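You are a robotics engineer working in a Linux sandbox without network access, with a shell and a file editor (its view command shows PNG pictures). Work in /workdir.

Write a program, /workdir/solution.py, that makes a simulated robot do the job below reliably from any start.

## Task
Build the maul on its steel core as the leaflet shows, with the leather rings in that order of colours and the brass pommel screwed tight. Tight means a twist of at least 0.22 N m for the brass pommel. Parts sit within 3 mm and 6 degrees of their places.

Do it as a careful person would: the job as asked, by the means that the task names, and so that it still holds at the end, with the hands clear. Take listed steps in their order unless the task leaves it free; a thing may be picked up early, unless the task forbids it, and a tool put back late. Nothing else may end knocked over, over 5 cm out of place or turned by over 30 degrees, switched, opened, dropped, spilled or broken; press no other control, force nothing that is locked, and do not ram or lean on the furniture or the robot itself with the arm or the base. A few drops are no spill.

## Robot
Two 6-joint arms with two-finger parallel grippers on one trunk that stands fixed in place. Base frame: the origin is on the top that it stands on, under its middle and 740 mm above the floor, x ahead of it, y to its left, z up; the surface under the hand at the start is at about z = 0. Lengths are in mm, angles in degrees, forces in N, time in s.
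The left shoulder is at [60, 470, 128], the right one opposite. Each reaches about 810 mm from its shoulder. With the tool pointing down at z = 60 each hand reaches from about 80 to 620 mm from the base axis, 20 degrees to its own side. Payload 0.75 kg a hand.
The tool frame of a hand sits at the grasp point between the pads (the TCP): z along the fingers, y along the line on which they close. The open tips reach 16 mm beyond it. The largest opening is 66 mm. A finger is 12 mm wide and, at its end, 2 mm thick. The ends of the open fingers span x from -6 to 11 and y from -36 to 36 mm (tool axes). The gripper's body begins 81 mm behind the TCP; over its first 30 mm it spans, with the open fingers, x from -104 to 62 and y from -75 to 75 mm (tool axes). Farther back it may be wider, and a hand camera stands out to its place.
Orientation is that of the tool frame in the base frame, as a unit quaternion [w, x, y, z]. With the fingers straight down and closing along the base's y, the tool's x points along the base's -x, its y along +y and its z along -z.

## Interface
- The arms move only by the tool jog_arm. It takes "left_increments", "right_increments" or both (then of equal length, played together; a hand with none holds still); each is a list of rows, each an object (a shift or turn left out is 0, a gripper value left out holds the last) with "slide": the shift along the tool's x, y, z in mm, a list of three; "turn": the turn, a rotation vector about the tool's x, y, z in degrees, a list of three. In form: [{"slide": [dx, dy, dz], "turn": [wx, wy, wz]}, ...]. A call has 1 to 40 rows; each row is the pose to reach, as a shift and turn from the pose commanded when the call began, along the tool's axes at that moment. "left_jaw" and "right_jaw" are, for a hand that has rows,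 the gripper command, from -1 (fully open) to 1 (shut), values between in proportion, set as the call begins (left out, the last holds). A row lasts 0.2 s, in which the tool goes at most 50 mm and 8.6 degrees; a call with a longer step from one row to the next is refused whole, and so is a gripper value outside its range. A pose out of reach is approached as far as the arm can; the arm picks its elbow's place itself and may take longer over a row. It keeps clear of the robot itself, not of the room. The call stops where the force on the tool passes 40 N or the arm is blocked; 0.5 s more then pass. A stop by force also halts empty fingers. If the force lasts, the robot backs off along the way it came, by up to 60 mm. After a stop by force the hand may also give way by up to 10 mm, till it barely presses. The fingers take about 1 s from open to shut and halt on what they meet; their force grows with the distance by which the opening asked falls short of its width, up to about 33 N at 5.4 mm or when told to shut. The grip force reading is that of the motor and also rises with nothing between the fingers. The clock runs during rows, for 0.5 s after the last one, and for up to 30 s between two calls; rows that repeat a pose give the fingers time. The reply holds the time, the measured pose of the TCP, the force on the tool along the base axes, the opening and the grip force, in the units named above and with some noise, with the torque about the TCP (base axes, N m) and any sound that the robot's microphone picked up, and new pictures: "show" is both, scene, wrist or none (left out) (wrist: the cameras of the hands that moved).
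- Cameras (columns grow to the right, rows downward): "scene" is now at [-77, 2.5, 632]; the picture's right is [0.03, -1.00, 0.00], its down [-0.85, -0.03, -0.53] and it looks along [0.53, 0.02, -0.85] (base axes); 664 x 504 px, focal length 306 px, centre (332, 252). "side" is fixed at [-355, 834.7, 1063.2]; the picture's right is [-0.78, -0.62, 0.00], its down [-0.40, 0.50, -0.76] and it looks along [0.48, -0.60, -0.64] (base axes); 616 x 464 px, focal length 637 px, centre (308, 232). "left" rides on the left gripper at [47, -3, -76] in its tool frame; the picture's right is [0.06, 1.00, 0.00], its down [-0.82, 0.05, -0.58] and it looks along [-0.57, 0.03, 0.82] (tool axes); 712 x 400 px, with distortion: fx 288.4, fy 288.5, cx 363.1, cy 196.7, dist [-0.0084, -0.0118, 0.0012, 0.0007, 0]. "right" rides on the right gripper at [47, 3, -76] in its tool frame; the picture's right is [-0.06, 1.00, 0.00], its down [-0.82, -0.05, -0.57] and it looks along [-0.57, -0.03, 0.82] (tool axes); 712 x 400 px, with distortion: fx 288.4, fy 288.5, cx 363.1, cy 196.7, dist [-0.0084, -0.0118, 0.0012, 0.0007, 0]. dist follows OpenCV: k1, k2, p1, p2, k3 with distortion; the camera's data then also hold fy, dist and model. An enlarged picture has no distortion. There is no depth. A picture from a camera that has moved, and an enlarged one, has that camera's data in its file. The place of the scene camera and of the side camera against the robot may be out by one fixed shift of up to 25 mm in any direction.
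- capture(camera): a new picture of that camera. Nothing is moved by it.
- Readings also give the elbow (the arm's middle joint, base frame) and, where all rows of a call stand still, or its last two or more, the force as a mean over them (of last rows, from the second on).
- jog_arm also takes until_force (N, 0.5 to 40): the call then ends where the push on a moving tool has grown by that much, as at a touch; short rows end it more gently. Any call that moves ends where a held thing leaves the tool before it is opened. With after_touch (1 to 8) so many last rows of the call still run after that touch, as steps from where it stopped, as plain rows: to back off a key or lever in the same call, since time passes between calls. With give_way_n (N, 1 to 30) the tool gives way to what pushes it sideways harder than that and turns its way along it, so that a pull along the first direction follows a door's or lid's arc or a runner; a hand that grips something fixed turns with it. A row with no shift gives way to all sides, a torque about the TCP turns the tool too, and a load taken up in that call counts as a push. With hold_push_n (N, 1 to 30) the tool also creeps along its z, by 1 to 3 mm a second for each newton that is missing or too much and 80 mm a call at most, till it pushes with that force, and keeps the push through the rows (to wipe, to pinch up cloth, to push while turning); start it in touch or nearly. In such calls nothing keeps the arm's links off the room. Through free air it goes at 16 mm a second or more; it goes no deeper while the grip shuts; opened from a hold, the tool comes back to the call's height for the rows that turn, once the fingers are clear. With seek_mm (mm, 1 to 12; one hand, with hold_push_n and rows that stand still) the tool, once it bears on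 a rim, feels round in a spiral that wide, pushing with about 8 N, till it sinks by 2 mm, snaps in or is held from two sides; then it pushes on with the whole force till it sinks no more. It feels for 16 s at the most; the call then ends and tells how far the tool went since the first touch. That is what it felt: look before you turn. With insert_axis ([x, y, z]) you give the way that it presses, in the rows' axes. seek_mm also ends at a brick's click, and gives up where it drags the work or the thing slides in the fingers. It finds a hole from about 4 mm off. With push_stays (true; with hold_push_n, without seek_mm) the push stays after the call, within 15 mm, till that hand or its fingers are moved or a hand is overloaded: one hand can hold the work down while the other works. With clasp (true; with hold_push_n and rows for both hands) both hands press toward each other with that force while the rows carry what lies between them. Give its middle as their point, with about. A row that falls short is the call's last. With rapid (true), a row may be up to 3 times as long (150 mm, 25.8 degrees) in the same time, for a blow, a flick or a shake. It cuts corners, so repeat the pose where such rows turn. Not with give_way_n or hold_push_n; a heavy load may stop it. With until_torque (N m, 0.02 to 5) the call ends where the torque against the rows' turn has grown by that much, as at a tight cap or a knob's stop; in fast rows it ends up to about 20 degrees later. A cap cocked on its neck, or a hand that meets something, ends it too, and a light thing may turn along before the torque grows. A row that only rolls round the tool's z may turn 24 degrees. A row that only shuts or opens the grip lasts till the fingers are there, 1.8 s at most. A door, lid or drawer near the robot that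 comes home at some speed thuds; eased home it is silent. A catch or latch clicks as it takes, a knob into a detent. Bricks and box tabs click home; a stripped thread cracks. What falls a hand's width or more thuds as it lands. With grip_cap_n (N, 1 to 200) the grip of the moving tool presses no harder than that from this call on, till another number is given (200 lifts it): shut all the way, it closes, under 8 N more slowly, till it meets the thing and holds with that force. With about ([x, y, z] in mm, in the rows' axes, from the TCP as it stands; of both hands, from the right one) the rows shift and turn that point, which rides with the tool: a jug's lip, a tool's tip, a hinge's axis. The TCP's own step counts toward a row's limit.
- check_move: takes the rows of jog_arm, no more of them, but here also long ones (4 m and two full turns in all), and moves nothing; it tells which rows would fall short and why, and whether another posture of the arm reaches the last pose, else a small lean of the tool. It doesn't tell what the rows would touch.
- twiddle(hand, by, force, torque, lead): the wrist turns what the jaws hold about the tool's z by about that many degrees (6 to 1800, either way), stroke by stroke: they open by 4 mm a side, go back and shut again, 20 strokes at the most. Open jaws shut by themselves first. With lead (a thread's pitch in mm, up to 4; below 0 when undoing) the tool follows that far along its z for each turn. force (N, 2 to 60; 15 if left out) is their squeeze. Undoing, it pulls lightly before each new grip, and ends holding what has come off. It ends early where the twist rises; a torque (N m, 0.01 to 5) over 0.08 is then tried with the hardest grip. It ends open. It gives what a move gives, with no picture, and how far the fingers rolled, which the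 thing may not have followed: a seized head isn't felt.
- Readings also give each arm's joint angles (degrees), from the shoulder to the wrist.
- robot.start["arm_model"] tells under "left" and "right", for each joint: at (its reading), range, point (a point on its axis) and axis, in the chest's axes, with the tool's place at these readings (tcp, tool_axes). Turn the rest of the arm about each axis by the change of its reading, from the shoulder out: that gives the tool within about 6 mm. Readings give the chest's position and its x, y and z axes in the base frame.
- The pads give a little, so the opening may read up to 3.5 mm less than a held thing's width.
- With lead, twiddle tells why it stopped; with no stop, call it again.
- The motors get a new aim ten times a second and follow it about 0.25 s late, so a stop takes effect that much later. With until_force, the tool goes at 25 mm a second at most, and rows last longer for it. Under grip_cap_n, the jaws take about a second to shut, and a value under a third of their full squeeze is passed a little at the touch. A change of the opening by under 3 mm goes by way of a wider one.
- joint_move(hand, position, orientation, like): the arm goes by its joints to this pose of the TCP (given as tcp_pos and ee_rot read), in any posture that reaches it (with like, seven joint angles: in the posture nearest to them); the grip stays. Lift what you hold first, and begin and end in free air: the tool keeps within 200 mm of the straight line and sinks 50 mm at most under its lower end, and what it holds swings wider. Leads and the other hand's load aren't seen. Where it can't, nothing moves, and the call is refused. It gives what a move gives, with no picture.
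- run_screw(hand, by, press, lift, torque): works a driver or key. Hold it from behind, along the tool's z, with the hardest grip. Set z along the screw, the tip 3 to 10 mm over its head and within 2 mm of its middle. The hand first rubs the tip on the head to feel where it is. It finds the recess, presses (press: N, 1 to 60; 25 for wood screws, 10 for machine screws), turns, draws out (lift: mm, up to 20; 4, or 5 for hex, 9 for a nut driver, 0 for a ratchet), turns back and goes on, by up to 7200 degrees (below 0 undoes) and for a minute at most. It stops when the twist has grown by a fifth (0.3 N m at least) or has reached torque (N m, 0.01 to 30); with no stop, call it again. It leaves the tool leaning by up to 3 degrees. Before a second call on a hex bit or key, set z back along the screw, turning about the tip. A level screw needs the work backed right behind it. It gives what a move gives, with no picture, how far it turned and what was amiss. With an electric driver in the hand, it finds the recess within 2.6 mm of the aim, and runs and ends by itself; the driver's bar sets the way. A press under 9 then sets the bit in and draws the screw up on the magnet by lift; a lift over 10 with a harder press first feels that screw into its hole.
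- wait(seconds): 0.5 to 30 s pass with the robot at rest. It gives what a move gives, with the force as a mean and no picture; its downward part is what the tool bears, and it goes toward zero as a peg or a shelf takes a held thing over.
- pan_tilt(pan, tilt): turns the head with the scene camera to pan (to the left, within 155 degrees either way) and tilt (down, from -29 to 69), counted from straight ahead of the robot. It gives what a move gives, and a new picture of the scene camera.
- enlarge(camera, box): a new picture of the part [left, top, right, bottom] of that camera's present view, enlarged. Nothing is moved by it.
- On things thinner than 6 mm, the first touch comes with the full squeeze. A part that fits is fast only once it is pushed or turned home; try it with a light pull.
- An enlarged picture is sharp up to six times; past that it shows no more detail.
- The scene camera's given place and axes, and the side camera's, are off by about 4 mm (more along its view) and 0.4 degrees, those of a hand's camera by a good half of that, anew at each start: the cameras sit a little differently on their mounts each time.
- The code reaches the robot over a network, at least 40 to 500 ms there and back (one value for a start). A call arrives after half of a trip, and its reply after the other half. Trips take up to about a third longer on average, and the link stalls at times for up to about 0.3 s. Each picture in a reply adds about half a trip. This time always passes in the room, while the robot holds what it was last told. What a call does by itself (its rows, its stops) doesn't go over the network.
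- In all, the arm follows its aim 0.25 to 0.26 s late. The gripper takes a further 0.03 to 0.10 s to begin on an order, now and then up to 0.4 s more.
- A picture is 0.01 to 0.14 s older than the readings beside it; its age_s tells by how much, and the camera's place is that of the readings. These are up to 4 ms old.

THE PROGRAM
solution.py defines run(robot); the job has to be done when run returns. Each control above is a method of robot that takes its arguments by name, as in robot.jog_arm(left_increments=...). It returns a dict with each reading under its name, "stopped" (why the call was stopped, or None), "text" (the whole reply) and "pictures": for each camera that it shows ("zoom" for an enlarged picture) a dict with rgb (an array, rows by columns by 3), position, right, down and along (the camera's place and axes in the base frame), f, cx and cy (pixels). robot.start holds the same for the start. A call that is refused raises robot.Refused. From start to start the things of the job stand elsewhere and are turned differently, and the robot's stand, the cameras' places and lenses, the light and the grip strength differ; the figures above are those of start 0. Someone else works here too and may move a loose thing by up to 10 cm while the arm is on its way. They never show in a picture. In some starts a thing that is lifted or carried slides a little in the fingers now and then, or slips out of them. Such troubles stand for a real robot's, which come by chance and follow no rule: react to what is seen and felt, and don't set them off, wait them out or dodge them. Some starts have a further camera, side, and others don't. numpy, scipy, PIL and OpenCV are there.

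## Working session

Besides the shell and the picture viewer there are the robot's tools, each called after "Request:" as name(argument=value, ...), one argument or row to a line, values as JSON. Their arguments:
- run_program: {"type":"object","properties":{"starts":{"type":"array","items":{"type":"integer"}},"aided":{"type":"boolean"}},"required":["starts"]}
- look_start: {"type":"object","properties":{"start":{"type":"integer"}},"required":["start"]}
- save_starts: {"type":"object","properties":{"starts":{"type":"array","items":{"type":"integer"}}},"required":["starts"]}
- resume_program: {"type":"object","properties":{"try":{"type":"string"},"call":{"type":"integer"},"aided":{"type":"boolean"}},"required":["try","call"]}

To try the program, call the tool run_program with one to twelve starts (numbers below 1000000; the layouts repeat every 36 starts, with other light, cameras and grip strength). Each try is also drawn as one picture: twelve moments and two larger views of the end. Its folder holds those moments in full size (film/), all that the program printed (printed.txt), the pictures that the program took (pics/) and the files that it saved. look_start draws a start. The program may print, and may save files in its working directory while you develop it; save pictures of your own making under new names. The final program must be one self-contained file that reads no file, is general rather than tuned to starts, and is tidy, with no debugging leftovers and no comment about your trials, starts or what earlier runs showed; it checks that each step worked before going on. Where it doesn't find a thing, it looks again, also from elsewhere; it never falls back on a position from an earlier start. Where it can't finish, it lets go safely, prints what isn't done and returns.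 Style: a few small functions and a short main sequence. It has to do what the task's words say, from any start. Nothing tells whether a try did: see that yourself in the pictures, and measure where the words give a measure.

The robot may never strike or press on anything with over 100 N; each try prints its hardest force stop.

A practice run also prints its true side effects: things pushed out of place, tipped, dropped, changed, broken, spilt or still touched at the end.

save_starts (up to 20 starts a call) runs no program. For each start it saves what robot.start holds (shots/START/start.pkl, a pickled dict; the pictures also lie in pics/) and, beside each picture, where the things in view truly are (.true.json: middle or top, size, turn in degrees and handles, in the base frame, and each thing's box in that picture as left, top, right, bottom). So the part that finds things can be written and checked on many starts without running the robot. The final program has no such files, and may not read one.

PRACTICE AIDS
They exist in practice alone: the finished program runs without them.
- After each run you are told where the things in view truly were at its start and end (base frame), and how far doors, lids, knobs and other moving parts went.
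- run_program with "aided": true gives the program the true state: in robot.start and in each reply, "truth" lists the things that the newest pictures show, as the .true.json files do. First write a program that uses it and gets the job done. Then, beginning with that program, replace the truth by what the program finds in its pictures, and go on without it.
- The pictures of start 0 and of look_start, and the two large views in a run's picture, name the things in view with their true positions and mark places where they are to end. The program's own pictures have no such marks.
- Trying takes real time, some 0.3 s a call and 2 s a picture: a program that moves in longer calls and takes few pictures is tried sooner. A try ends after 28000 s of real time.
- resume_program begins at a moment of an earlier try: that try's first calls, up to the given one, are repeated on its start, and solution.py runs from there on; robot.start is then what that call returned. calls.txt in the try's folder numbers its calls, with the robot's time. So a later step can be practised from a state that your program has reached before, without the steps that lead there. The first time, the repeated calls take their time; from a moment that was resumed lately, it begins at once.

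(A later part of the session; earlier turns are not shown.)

```bash
cd /workdir && cat dev/mk.sh && wc -l src/*.py && cat src/10_base.py src/20_shapes.py src/30_view.py
```

```text
#!/bin/sh
cd /workdir && cat src/*.py "$@" > solution.py && python3 -c "import solution"
   87 src/10_base.py
  124 src/20_shapes.py
  132 src/30_view.py
   26 src/40_arm.py
  261 src/42_hand.py
  268 src/50_find.py
  435 src/60_work.py
   78 src/90_main.py
 1411 total
"""Builds the stacked leather maul on its steel core.

The head camera reads the leaflet and finds the parts. A hand takes each part,
centres it over the core with two cameras and slides it down. The pommel is
screwed on in strokes round the core. Lengths are in mm, angles in degrees.
"""
import itertools
from contextlib import suppress
from dataclasses import dataclass, replace

import cv2
import numpy as np
from scipy.ndimage import median_filter
from scipy.optimize import linear_sum_assignment
from scipy.signal import find_peaks
from scipy.spatial.transform import Rotation

norm, inv = np.linalg.norm, np.linalg.inv
UP = np.array([0.0, 0.0, 1.0])


class Setback(Exception):
    """A step did not work out."""


# ---------------------------------------------------------------- geometry

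def unit(v):
    return v / (norm(v, axis=-1, keepdims=True) + 1e-12)


def frame(place=(0, 0, 0), turn=(0, 0, 0)):
    """4 x 4 poses from places and rotation vectors."""
    place, turn = np.broadcast_arrays(np.asarray(place, float), np.asarray(turn, float))
    pose = np.tile(np.eye(4), place.shape[:-1] + (1, 1))
    turns = Rotation.from_rotvec(np.radians(turn).reshape(-1, 3))
    pose[..., :3, :3] = turns.as_matrix().reshape(turn.shape + (3,))
    pose[..., :3, 3] = place
    return pose


def spin(axis, angle):
    return frame(turn=np.multiply.outer(angle, np.eye(3)["xyz".index(axis)]))


def at(pose):
    return pose[..., :3, 3]


def axis_of(pose):
    return pose[..., :3, 2]


def turn_of(pose):
    return Rotation.from_matrix(pose[..., :3, :3]).as_rotvec(degrees=True)


def carry(pose, points):
    """Points given in the pose's axes, in base axes."""
    return points @ np.swapaxes(pose[..., :3, :3], -1, -2) + at(pose)[..., None, :]


def nudge(pose, shift=(0, 0, 0), turn=(0, 0, 0)):
    """The pose turned about its own origin and shifted, both in base axes."""
    return frame(at(pose) + shift, turn) @ frame(-at(pose)) @ pose


def between(start, goal, shares):
    return nudge(start, np.outer(shares, at(goal) - at(start)), np.outer(shares, turn_of(goal @ inv(start))))


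def swing(a, b):
    """The shortest turn from direction a to direction b."""
    normal = np.cross(a, b)
    return unit(normal) * np.degrees(np.arctan2(norm(normal), a @ b))


def tilt_between(a, b):
    return norm(swing(axis_of(a), axis_of(b)))


def bearing(v):
    return np.degrees(np.arctan2(v[..., 1], v[..., 0]))


def grid(*ranges):
    return np.array(list(itertools.product(*ranges)), float)


# ------------------------------------------------------------------ shapes

class Turned:
    """A round part: its profile as (radius, height) from below, its bore, and which corners show no edge."""

    def __init__(self, name, profile, bores=(0, 0), either_way=False, smooth=()):
        self.name, self.bores, self.either_way, self.smooth = name, bores, either_way, smooth
        self.profile = np.array(profile, float)
        self.radius, self.half = self.profile.max(axis=0)
        sides = np.diff(self.profile, axis=0)
        self.normals = np.vstack([(0, -1), unit(sides[:, ::-1] * (1, -1)), (0, 1)])
        self.corners = carry(spin("z", np.arange(0, 360, 20)), np.insert(self.profile, 1, 0, axis=1)).reshape(-1, 3)

    def edges(self, eye, count):
        """Points and directions of the edges seen from eye, in the part's axes."""
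        angle = (np.arange(count) + 0.5) * 2 * np.pi / count
        out = np.c_[np.cos(angle), np.sin(angle), 0 * angle]
        along = out[:, [1, 0, 2]] * (-1, 1, 0)
        corners = np.vstack([self.profile[:1], self.profile])
        level = (self.normals * (corners - (0, eye[2]))).sum(axis=1)
        facing = np.outer(self.normals[:, 0], out @ eye) > level[:, None]
        found, size = [], max(self.radius, 10)
        for i, (r, z) in enumerate(self.profile):
            seen = facing[i] ^ facing[i + 1] if i in self.smooth else facing[i] | facing[i + 1]
            seen &= np.diff(np.arange(count + 1) * r // size) > 0
            if i or self.bores[0]:
                found.append((r * out[seen] + z * UP, along[seen]))
        for end in (0, -1):
            if self.bores[end] and facing[end, 0]:
                found.append((self.bores[end] * out[::2] + self.profile[end, 1] * UP, along[::2]))
        for i, (low, high) in enumerate(zip(self.profile, self.profile[1:]), 1):
            cosine = level[i] / (self.normals[i, 0] * norm(eye[:2]) + 1e-9)
            steps = round(norm(high - low) * count / (5 * size))
            if abs(cosine) < 1 and steps:
                for a in np.arctan2(eye[1], eye[0]) + np.arccos(cosine) * np.array([-1, 1]):
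                    plane = np.array([(np.cos(a), np.sin(a), 0), UP])
                    found.append(line(low @ plane, high @ plane, steps))
        return [np.vstack(pieces) for pieces in zip(*found)]

    def distance(self, points):
        beside = np.hypot(points[..., 0], points[..., 1]) - self.radius
        beyond = np.maximum(points[..., 2] - self.half, self.profile[0, 1] - points[..., 2])
        return np.where((beside > 0) & (beyond > 0), np.hypot(beside, beyond), np.maximum(beside, beyond))


class Wire:
    """A thing known by its straight edges, given as chains of corners."""

    def __init__(self, name, *chains, box=()):
        self.name, self.box, self.corners = name, np.array(box), grid(*zip(*box))
        self.lines = [pair for chain in chains for pair in itertools.pairwise(np.array(chain, float))]

    def edges(self, eye, count):
        return [np.vstack(pieces) for pieces in zip(*(line(a, b, count // 2) for a, b in self.lines))]

    def distance(self, points):
        return np.maximum(self.box[0] - points, points - self.box[1]).max(axis=-1)


class Pile:
    """Round shapes on one axis, each given with its height and with how densely its edges count."""

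    def __init__(self, *layers):
        self.layers = layers

    def edges(self, eye, count):
        found = []
        for shape, z, density in self.layers:
            points, ways = shape.edges(eye - z * UP, count * density)
            points, seen = points + z * UP, np.ones(len(points), bool)
            sights = points + np.multiply.outer((1, 2, 4, 8, 16, 28), unit(eye - points))
            for other, height, _ in self.layers:
                if height != z:
                    seen &= other.distance(sights - height * UP).min(axis=0) > 0
            found.append((points[seen], ways[seen]))
        return [np.vstack(pieces) for pieces in zip(*found)]


def line(a, b, count):
    share = (np.arange(count)[:, None] + 0.5) / count
    return a + share * (b - a), np.tile(unit(b - a), (count, 1))


@dataclass(eq=False)
class Thing:
    """A shape at a pose, with what a picture has told of it."""
    shape: object
    pose: np.ndarray
    score: float = 0.0
    evidence: float = 0.0
    colour: np.ndarray = None
    doubt: np.ndarray = None


HEAD = Turned("head", [(25, -35), (27, -33), (27, 33), (25, 35)], (5.7, 5.7), True)
GUARD = Turned("brass guard", [(22, -7), (22, 1), (16.5, 7)], (6, 6))
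RING = Turned("leather ring", [(16.5, -8.5), (16.5, 8.5)], (5.6, 5.6), True)
FERRULE = Turned("ferrule", [(16.3, -5), (17, -4.3), (17, 4.3), (16.3, 5)], (5.8, 5.8), True, (0, 3))
POMMEL = Turned("brass pommel", [(16.2, -11.2), (18.1, -9.1), (18.1, 3), (16, 7.1), (7.4, 11.2)],
                (4.5, 0), smooth=(3, 4))
FINGER_EDGES = [(12, 44.5, -4), (7, 39.3, 16)], [(7, 33.2, 16), (-2, 33.2, 16), (-10, 35.7, -4)]
FINGERS = Wire("fingertips", *(np.multiply(chain, (1, side, 1)) for chain in FINGER_EDGES for side in (-1, 1)))
BOARD = Wire("board", [(-110, -300, 0), (110, -300, 0), (110, 300, 0), (-110, 300, 0), (-110, -300, 0)],
             [(-110, -300, -12), (-110, 300, -12)], box=[(-110, -300, -12), (110, 300, 0)])
LEAFLET = Wire("leaflet", [(-210, 0, 0), (210, 0, 0), (210, 300, 0), (-210, 300, 0), (-210, 0, 0)],
               box=[(-210, -10, -150), (210, 300, 0)])
HAND_BOXES = [Wire("gripper", box=[(-40, -77, -240), (64, 77, -70)]),
              Wire("motor", box=[(-112, -24, -145), (0, 24, -85)]),
              Wire("fingers", box=[(-15, -45, -70), (20, 45, 16)])]
FINGER_BOXES = [Wire("finger", box=[(-14, 33 * side, -40), (19, 48 * side, 14)]) for side in (-1, 1)]
BOARD_TOP, SEAT, TIP_HEIGHT = 12, 24, 231
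THREAD_GAP, PITCH = 7, 1.25  # the way down the thread in all, and in one turn


def core_end(length):
    """So much of the core's upper end."""
    profile = [(r, z) for r, z in ((5, -17.8), (3.9, -13.8), (3.9, -2.3), (3, 0)) if z > 1 - length]
    return Turned("core", [(profile[0][0], -length)] + profile, smooth=range(len(profile) - 2))


def column(place, radius, top):
    return Thing(Turned("column", [(radius, -top), (radius, 0)]), frame((place[0], place[1], top)))


# ------------------------------------------------------------------ seeing

class View:
    """A picture, the pose of its camera and its colour gradients."""

    def __init__(self, rgb, pose, focal, centre):
        self.rgb, self.pose, self.focal, self.centre = rgb, pose, focal, np.asarray(centre)
        self.size = np.array(rgb.shape[1::-1])
        tone = cv2.GaussianBlur(rgb.astype(np.float32), (0, 0), 0.9)
        self.slopes = [cv2.Sobel(tone, -1, *way) / 8 for way in ((1, 0), (0, 1))]
        self.light = cv2.blur(tone, (5, 5)) + 40

    def shrunk(self, factor):
        rgb = cv2.resize(self.rgb, None, fx=factor, fy=factor, interpolation=cv2.INTER_AREA)
        return View(rgb, self.pose, self.focal * factor, self.centre * factor)

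    def depth(self, points):
        return (points - at(self.pose)) @ axis_of(self.pose)

    def pixels(self, points):
        local = (points - at(self.pose)) @ self.pose[:3, :3]
        return self.centre - 0.5 + self.focal * local[..., :2] / np.maximum(local[..., 2:], 1)

    def colours(self, points):
        return sample(self.rgb, self.pixels(points))

    def outline(self, thing, count=60):
        """The thing's edge points in this picture, their pixels and their normals there."""
        points, ways = thing.shape.edges(carry(inv(thing.pose), at(self.pose))[0], count)
        points, ahead = carry(thing.pose, points), carry(thing.pose, points + 0.1 * ways)
        pixels = self.pixels(points)
        normals = unit(self.pixels(ahead) - pixels)[:, ::-1] * (-1, 1)
        return points, pixels, normals

    def covered(self, things, grown=0):
        """Which pixels the things cover, with a margin of so many mm."""
        mask = np.zeros(self.rgb.shape[:2], np.uint8)
        for thing in things:
            corners = self.pixels(carry(thing.pose, thing.shape.corners))
            hull = cv2.convexHull(np.clip(corners, -1e4, 1e4).astype(np.int32))
            margin = abs(grown) * self.focal / max(self.depth(at(thing.pose)), 100)
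            cv2.fillConvexPoly(mask, hull, 1)
            cv2.polylines(mask, [hull], True, int(grown >= 0), int(2 * margin) + 1)
        return mask > 0

    def without(self, things):
        """This view, blind to all edges where it shows the things."""
        self.slopes = [slope * ~self.covered(things, 2)[..., None] for slope in self.slopes]
        return self

    def contrast(self, pixels, normals, light):
        """From 0 to 1, how clear an edge crosses each pixel square to its normal."""
        du, dv = (sample(slope, pixels) / light for slope in self.slopes)
        nu, nv = normals[..., :1].astype(np.float32), normals[..., 1:].astype(np.float32)
        excess = np.maximum(norm(du * nu + dv * nv, axis=-1) - 1.5 * norm(du * nv - dv * nu, axis=-1), 0)
        return excess / (excess + 0.015)


def sample(image, pixels):
    places = pixels.astype(np.float32).reshape(len(pixels), -1, 2)
    return cv2.remap(image, places, None, cv2.INTER_LINEAR).reshape(*pixels.shape[:-1], -1)


def search(view, guesses, reach, grain):
    """Each guess slid across the picture to its best match, best first.

    reach is how far it may slide and grain the size of a step, both in mm.
    """
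    depth = view.depth(at(guesses[0].pose))
    view = view.shrunk(min(1, depth / view.focal / grain))
    span = int(reach * view.focal / depth) + 1
    everywhere = np.dstack(np.meshgrid(*map(np.arange, view.size)))
    ways = spin("z", np.arange(0, 180, 15))[:, :2, 0]
    maps = np.array([np.pad(view.contrast(everywhere, way, 2 * view.light), 2 * span + 1) for way in ways])
    windows = np.lib.stride_tricks.sliding_window_view(maps, (2 * span + 1,) * 2, axis=(1, 2))
    found = []
    for guess in guesses:
        _, pixels, normals = view.outline(guess, 32)
        u, v = np.clip(np.round(pixels) + span + 1, 0, view.size + 2 * span + 1).astype(int).T
        scores = windows[np.round(bearing(normals) / 15).astype(int) % 12, v, u].mean(axis=0)
        _, score, _, peak = cv2.minMaxLoc(scores)
        shift = view.pose[:3, :2] @ (np.array(peak) - span) * view.depth(at(guess.pose)) / view.focal
        found.append(replace(guess, pose=nudge(guess.pose, shift), score=score))
    return sorted(found, key=lambda thing: -thing.score)


def edge_offsets(view, thing, reach):
    """For each edge point: its pixel's rates with the pose, the offset to the nearest edge, and a weight."""
    points, pixels, normals = view.outline(thing)
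    steps = np.linspace(-reach, reach, 25)
    light = np.maximum(sample(view.light, pixels[:, None]), 40)
    contrast = view.contrast(pixels[:, None] + steps[:, None] * normals[:, None], normals[:, None], light)
    peaks = contrast[:, 1:-1] * (contrast[:, 1:-1] >= np.maximum(contrast[:, 2:], contrast[:, :-2]))
    peaks *= np.exp(-0.7 * (steps[1:-1] / reach) ** 2)
    offsets = steps[1 + peaks.argmax(axis=1)]
    moves = [*np.eye(3), *(np.radians(np.cross(a, points - at(thing.pose))) for a in np.eye(3))]
    rates = np.array([((view.pixels(points + 0.01 * m) - pixels) * normals).sum(axis=1) * 100 for m in moves]).T
    inside = ((pixels > 0) & (pixels < view.size)).all(axis=1)
    return rates[inside], offsets[inside], peaks.max(axis=1)[inside]


def fit(view, thing, place_doubt, turn_doubt, first_reach=8):
    """The thing moved until its outline lies on the view's edges, which are first sought within so many pixels."""
    stiffness, total = 3 / np.r_[np.ones(3) * place_doubt, np.ones(3) * turn_doubt] ** 2, np.zeros(6)
    for reach in (*np.geomspace(first_reach, 2, 5), 2):
        rates, offsets, weights = edge_offsets(view, thing, reach)
        step = np.zeros(6)
        for spread in reach / np.array([1.5, 2, 3]):
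            trust = weights / (1 + ((offsets - rates @ step) / spread) ** 2) ** 2
            doubt = inv(rates.T * trust @ rates + np.diag(stiffness))
            step = doubt @ (rates.T * trust @ offsets - stiffness * total)
        total += step
        score = weights[abs(offsets - rates @ step) < 1.2].sum() / max(len(weights), 40)
        thing = replace(thing, pose=nudge(thing.pose, step[:3], step[3:]), score=score, doubt=3 * doubt)
    return thing


def best(things):
    return max(things, key=lambda thing: thing.score)


def as_far_as(view, thing, point):
    """The thing, moved along the line of sight until it is as far away as the point."""
    return at_depths(view, thing, [norm(point - at(view.pose)) - norm(at(thing.pose) - at(view.pose))])[0]


def at_depths(view, thing, shifts):
    """Copies of the thing, moved along the line of sight."""
    sight = unit(at(thing.pose) - at(view.pose))
    return [replace(thing, pose=nudge(thing.pose, sight * shift)) for shift in shifts]
```

```bash
cd /workdir && cat src/50_find.py
```

```text
# ----------------------------------------------------------------- finding

STEPS = [HEAD, GUARD] + 6 * [RING] + [FERRULE, POMMEL]
DRAWN_AT = [(-80, 208), (0, 226), (80, 226), (160, 226), (-160, 139),  # where on the leaflet each step's part is drawn
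            (-80, 139), (0, 137), (80, 137), (160, 142), (-160, 53)]
PRINT_CURVE = (-1.6, -1.3, -0.95, -0.6, 0), (-1.42, -0.74, -0.3, -0.1, 0.05)  # from printed tones to real ones
HUES = np.array([(1, 0, 0.12), (-1, 1, 0.12), (0, -1, 0.12)])  # from tones to redness, yellowness and lightness
WOOD = np.array([0.13, 0.24, -0.01])
ATTITUDES = [spin("z", turn) @ spin("y", tilt) for tilt in range(0, 181, 15)
             for turn in np.linspace(0, 360, int(23.9 * np.sin(np.radians(tilt))) + 1, endpoint=False)]


def height_of(step):
    """The height of the stack before that step."""
    return SEAT + sum(2 * shape.half for shape in STEPS[:step])


def find(view, thing, reach, tilt_doubt):
    """The thing in this view, within reach of where it is expected and tilted by about tilt_doubt at most."""
    across = view.pose[:3, 0], np.cross(view.pose[:3, 0], axis_of(thing.pose))
    depths = np.linspace(-1, 1, 7) * (0.4 * reach + 0.03 * view.depth(at(thing.pose)))
    tilts = grid(*2 * [(-tilt_doubt, 0, tilt_doubt) if tilt_doubt > 1 else (0,)]) @ across
    guesses = [guess for pose in nudge(thing.pose, turn=tilts)
               for guess in at_depths(view, replace(thing, pose=pose), depths)]
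    found = [fit(view, match, 20, tilt_doubt) for match in search(view, guesses, reach, 0.5)[:16]]
    return max(found, key=lambda seen: seen.score - 0.02 * (tilt_between(seen.pose, thing.pose) / tilt_doubt) ** 2)


def find_sheet(head, shape, poses, radius):
    """The board or the leaflet, near any of the poses. The head turns about until it shows."""
    for pan in (0, 35, -35):
        head.turn(pan)
        view = head.look(carry(head.given, 500 * UP)[0], 600)
        matches = search(view, [Thing(shape, pose) for pose in poses], 40, 5)[:8]
        rough = best(fit(view, match, 30, (0.5, 0.5, 10), 5) for match in matches)
        view = head.look(carry(rough.pose, shape.box.mean(axis=0) * (1, 1, 0))[0], radius)
        matches = search(view, at_depths(view, rough, range(-20, 21, 5)), 10, 1.5)[:4]
        sheet = best(fit(view, match, 30, (0.5, 0.5, 10), 5) for match in matches)
        if sheet.score > 0.6:
            return sheet, view
    raise Setback(f"the {shape.name} is not to be seen")


def find_board(head):
    """The board. Its level top and the foot of the head's own pole tell where the scene camera truly is."""
    poses = [frame((x, y, BOARD_TOP), turn * UP)
             for x, y, turn in grid(range(210, 491, 40), range(-240, 241, 60), range(-12, 13, 4))]
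    board, _ = find_sheet(head, BOARD, poses, 330)
    head.fix = frame((*at(board.pose)[:2], BOARD_TOP), swing(axis_of(board.pose), UP)) @ frame(-at(board.pose))
    foot = column((1.4, 0), 50.8, 30)
    view = head.look(at(foot.pose), 100)
    matches = search(view, at_depths(view, foot, range(-20, 21, 5)), 35, 1)
    seen = best(fit(view, match, (20, 20, 3), 0.1, 4) for match in matches)
    if seen.score < 0.3:
        raise Setback("the scene camera does not show the foot of its pole")
    seen, = at_depths(view, seen, [at(seen.pose)[2] - at(foot.pose)[2]])
    head.fix = frame((at(foot.pose) - at(seen.pose)) * (1, 1, 0)) @ head.fix
    return replace(board, pose=head.fix @ board.pose)


def tones(pixels):
    return np.log(pixels + 12.0)


def mid_tone(pixels):
    return tones(np.median(pixels.reshape(-1, 3), axis=0))


def read_leaflet(head):
    """The leaflet, and the colour in which it draws the part of each step."""
    poses = [frame((x, y, 6), (turn - 90) * UP) @ spin("x", 60)
             for x, y, turn in grid(range(360, 681, 40), range(-660, 661, 60), range(-15, 16, 5))]
    leaflet, view = find_sheet(head, LEAFLET, poses, 230)
    patch = grid(np.r_[-9:-4, 5:10], range(-2, 3), [0])
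    inks, paper = ([mid_tone(view.colours(carry(leaflet.pose, patch + (x - aside, y, 0)))) for x, y in DRAWN_AT]
                   for aside in (0, 26))
    return leaflet, np.interp(np.subtract(inks, paper), *PRINT_CURVE) @ HUES


def at_rest(view, part, board):
    """The part, moved along the line of sight until it rests on the board or on the mat."""
    up = axis_of(part.pose)[2]
    lowest = at(part.pose)[2] + (part.shape.profile @ (-norm(axis_of(part.pose)[:2]), up)).min()
    low, high = at_depths(view, part, (np.array([0, BOARD_TOP]) - lowest) / unit(at(part.pose) - at(view.pose))[2])
    margin = 25 if 0.17 < abs(up) < 0.985 else -3
    return high if (abs(at(inv(board.pose) @ high.pose)) < BOARD.box[1] - margin)[:2].all() else low


def evidence(view, part, board):
    """How much speaks for the part: the length of edge that it explains, less for an unlikely way to lie."""
    up, beside = axis_of(part.pose)[2], (abs(at(inv(board.pose) @ part.pose)) - BOARD.box[1])[:2].max()
    unlikely = (0.17 < abs(up) < 0.985 and abs(beside - 8) > 20) + (up < 0.6 and part.shape is not HEAD)
    return (part.score - 0.2 - 0.07 * unlikely) * len(view.outline(part, 32)[0]) * part.shape.radius / 5


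def match_shape(view, spot, shape, chart):
    """The best match of the shape at the spot, however it may lie."""
    board = chart.board
    guesses = [at_rest(view, Thing(shape, frame(spot) @ attitude), board)
               for attitude in ATTITUDES if attitude[2, 2] > -0.1 or not shape.either_way]
    matches = search(view, guesses, max(shape.radius, shape.half), shape.radius / 14)[:30]
    matches.sort(key=lambda part: -evidence(view, replace(part, score=part.score + 0.1), board) * chart.filling(part))
    found = [at_rest(view, fit(view, at_rest(view, match, board), 3, 20, shape.radius / 2), board)
             for match in matches[:8]]
    for part in found:
        part.evidence = evidence(view, part, board) * chart.filling(part)
    part = max(found, key=lambda part: part.evidence)
    if axis_of(part.pose)[2] > 0.99:
        part = at_rest(view, replace(part, pose=frame(at(part.pose))), board)
    return replace(part, colour=mid_tone(view.rgb[view.covered([part])]) @ HUES - chart.white)


class Chart(View):
    """A view turned square to the board, 2 mm a pixel. odd tells how unlike wood or mat each pixel is."""

    def __init__(self, view, board, margin, hiding):
        self.board = board
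        self.corner = board.pose @ frame(BOARD.box[1] + (margin, margin, 0)) @ spin("z", -90) @ spin("x", 180)
        rows, columns = BOARD.box[1, :2] + margin
        places = self.place(np.dstack(np.meshgrid(range(columns), range(rows))))
        eye = carry(inv(self.corner), at(view.pose))[0]
        rgb = cv2.GaussianBlur(view.colours(places), (0, 0), 0.6)
        super().__init__(rgb, self.corner @ frame(eye), -eye[2] / 2, eye[:2] / 2)
        in_view = sample(np.ones(view.rgb.shape[:2]), view.pixels(places))[..., 0] > 0.99
        self.shown = in_view & ~self.covered(hiding, 3)
        colours, wood = tones(self.rgb) @ HUES, (slice(margin // 2, -margin // 2),) * 2
        if not self.shown[wood].any():
            raise Setback("the board is hidden")
        self.white = np.median(colours[wood][self.shown[wood]], axis=0) - WOOD
        stripes = np.median(np.where(self.shown[..., None], colours, self.white + WOOD)[wood], axis=1, keepdims=True)
        rest = colours[wood] - stripes
        rest -= median_filter(rest * (norm(rest, axis=-1, keepdims=True) < 0.22), (1, 45, 1))
        odd = colours[..., 0] - np.percentile(colours[self.shown, 0], 20)
        odd[wood] = 2.5 * norm(rest, axis=-1)
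        self.odd = cv2.morphologyEx(np.clip(odd - 0.08, 0, 0.4) * self.shown, cv2.MORPH_OPEN, np.ones((4, 4)))

    def place(self, pixels):
        return carry(self.corner, np.insert(2 * pixels + 1.0, 2, 0, axis=-1))

    def filling(self, part):
        """From 0 to 1, how well odd pixels fill the part."""
        inside = self.covered([part])
        return np.sqrt(np.minimum(8 * self.odd[inside], 1).sum() / (1 + np.where(self.shown, 1, 0.3)[inside].sum()))


class Bench:
    """What is known of the robot, of the loose parts and of the stack on the core."""

    def __init__(self, head, hands):
        self.head, self.hands = head, hands
        self.board = find_board(head)
        self.leaflet, self.colours = read_leaflet(head)
        self.finds, self.grasps, self.step = [], [], 0

    @property
    def tip(self):
        return np.r_[at(self.board.pose)[:2], TIP_HEIGHT]

    @property
    def top(self):
        return height_of(self.step)

    @property
    def stack(self):
        return [self.stacked(step) for step in range(self.step)]

    def stacked(self, step):
        return Thing(STEPS[step], frame((*self.tip[:2], height_of(step) + STEPS[step].half)))

    def other(self, hand):
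        return self.hands[hand is self.hands[0]]

    def nearer_hand(self):
        return min(self.hands, key=lambda hand: norm(self.tip - hand.shoulder))

    def upright(self):
        return [column(self.tip, 5, TIP_HEIGHT), *self.stack]

    def fixtures(self, hands):
        columns = [(self.tip, 43, SEAT), ((-10, 0), 65, 200)]
        columns += [(hand.shoulder, *size) for hand in self.hands for size in ((108, 15), (65, 170))]
        return [*(column(*sizes) for sizes in columns), *self.upright(),
                *(Thing(box, hand.pose()) for hand in hands for box in HAND_BOXES)]

    def obstacles(self, hand):
        robot = column(hand.shoulder, 93, 170), *self.fixtures([self.other(hand)])
        return [self.board, self.leaflet, *robot, *self.loose().values()]

    def merit(self, matches, step):
        """Above 0 where the find with these matches may be the part for that step."""
        part, wanted = matches[STEPS[step]], self.colours[step]
        return np.log(max(part.evidence, 1) / 14) - 4 * norm(part.colour - wanted) / (1 + 1.5 * norm(wanted[:2]))

    def loose(self):
        """The parts found so far, by their steps. A find holds the best match of each shape at one spot."""
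        steps = range(self.step, len(STEPS))
        merits = [self.merit(matches, step) for step in steps for matches in self.finds]
        merits = np.reshape(merits, (len(steps), len(self.finds)))
        pairs = zip(*linear_sum_assignment(merits.clip(0), maximize=True))
        return {steps[i]: self.finds[k][STEPS[steps[i]]] for i, k in pairs if merits[i, k] > 0}

    def forget(self, part):
        self.finds = [matches for matches in self.finds if part not in matches.values()]

    def follow_board(self):
        view = self.head.look(at(self.board.pose), 330)
        seen = fit(view, search(view, [self.board], 25, 2)[0], (20, 20, 0.01), (0.01, 0.01, 5))
        if seen.score > 0.5 and abs(carry(seen.pose, BOARD.corners) - carry(self.board.pose, BOARD.corners)).max() > 3:
            self.board = seen

    def survey(self, camera, margin):
        """Forgets the parts that are gone, and looks closely at all else that lies within margin of the board."""
        view = camera.look(at(self.board.pose), 280 + margin)
        hiding = [self.leaflet, *self.fixtures(hand for hand in self.hands if hand is not camera)]
        hiding += [Thing(box, camera.pose()) for box in FINGER_BOXES if camera is not self.head]
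        chart = Chart(view, self.board, margin, hiding)
        for part in self.loose().values():
            inside = chart.covered([part])
            if chart.shown[inside].sum() > 0.7 * inside.sum() and fit(view, part, 2, 2, 3).score < 0.55 * part.score:
                self.forget(part)
        unexplained = chart.odd * ~chart.covered(self.loose().values(), 7)
        for _ in range(25):
            blots = cv2.GaussianBlur(unexplained, (0, 0), 5, borderType=cv2.BORDER_CONSTANT)
            _, strength, _, pixel = cv2.minMaxLoc(blots)
            if strength < 0.04:
                break
            self.inspect(camera, chart, pixel, unexplained)

    def inspect(self, camera, chart, pixel, unexplained):
        """Looks closely at this pixel of the chart, notes a part there, and strikes it from what is unexplained."""
        spot = chart.place(np.array(pixel))[0]
        view = camera.look(spot, 50).without(self.upright())
        matches = {shape: match_shape(view, spot, shape, chart) for shape in set(STEPS[self.step:])}
        step = max(range(self.step, len(STEPS)), key=lambda step: self.merit(matches, step))
        inside = chart.covered([matches[STEPS[step]]], 7)
        if self.merit(matches, step) > 0 and unexplained[inside].sum() > 0.5 * chart.odd[inside].sum():
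            self.finds.append(matches)
            unexplained[inside] = 0
        cv2.circle(unexplained, pixel, 11, 0, -1)

    def core_axis(self):
        """The direction of the core, from the way that each camera sees it lean."""
        layers = [(part.shape, at(part.pose)[2], 1) for part in self.stack]
        core = Thing(Pile((core_end(max(TIP_HEIGHT - self.top, 5)), TIP_HEIGHT, 1), *layers), frame(self.tip * (1, 1, 0)))
        normals = []
        for camera in (self.head, *self.hands):
            view = camera.look(self.tip - 90 * UP, 120)
            seen = find(view, core, 10, 5)
            normals.append(seen.score * unit(np.cross(at(seen.pose) - at(view.pose), axis_of(seen.pose))))
        normals = np.array(normals)
        return unit(np.r_[np.linalg.lstsq(normals[:, :2], -normals[:, 2])[0], 1])

    def shows_stacked(self, camera):
        """Whether this camera shows the part of the present step in its place on the core."""
        place = self.stacked(self.step)
        place.pose = nudge(place.pose, THREAD_GAP * UP * (place.shape is POMMEL))
        view = camera.look(at(place.pose), place.shape.half + 40)
        seen = find(view, place, 10, 1)
        across = at(as_far_as(view, seen, at(place.pose)).pose) - at(place.pose)
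        return seen.score > 0.4 and norm(across) < 5 and norm(at(seen.pose) - at(place.pose)) < 18

    def check_stack(self):
        """Goes on to the next step if the present part sits on the core. Tells whether it does."""
        sits = any(self.shows_stacked(camera) for camera in (self.head, *self.hands))
        self.step += sits
        return sits
```

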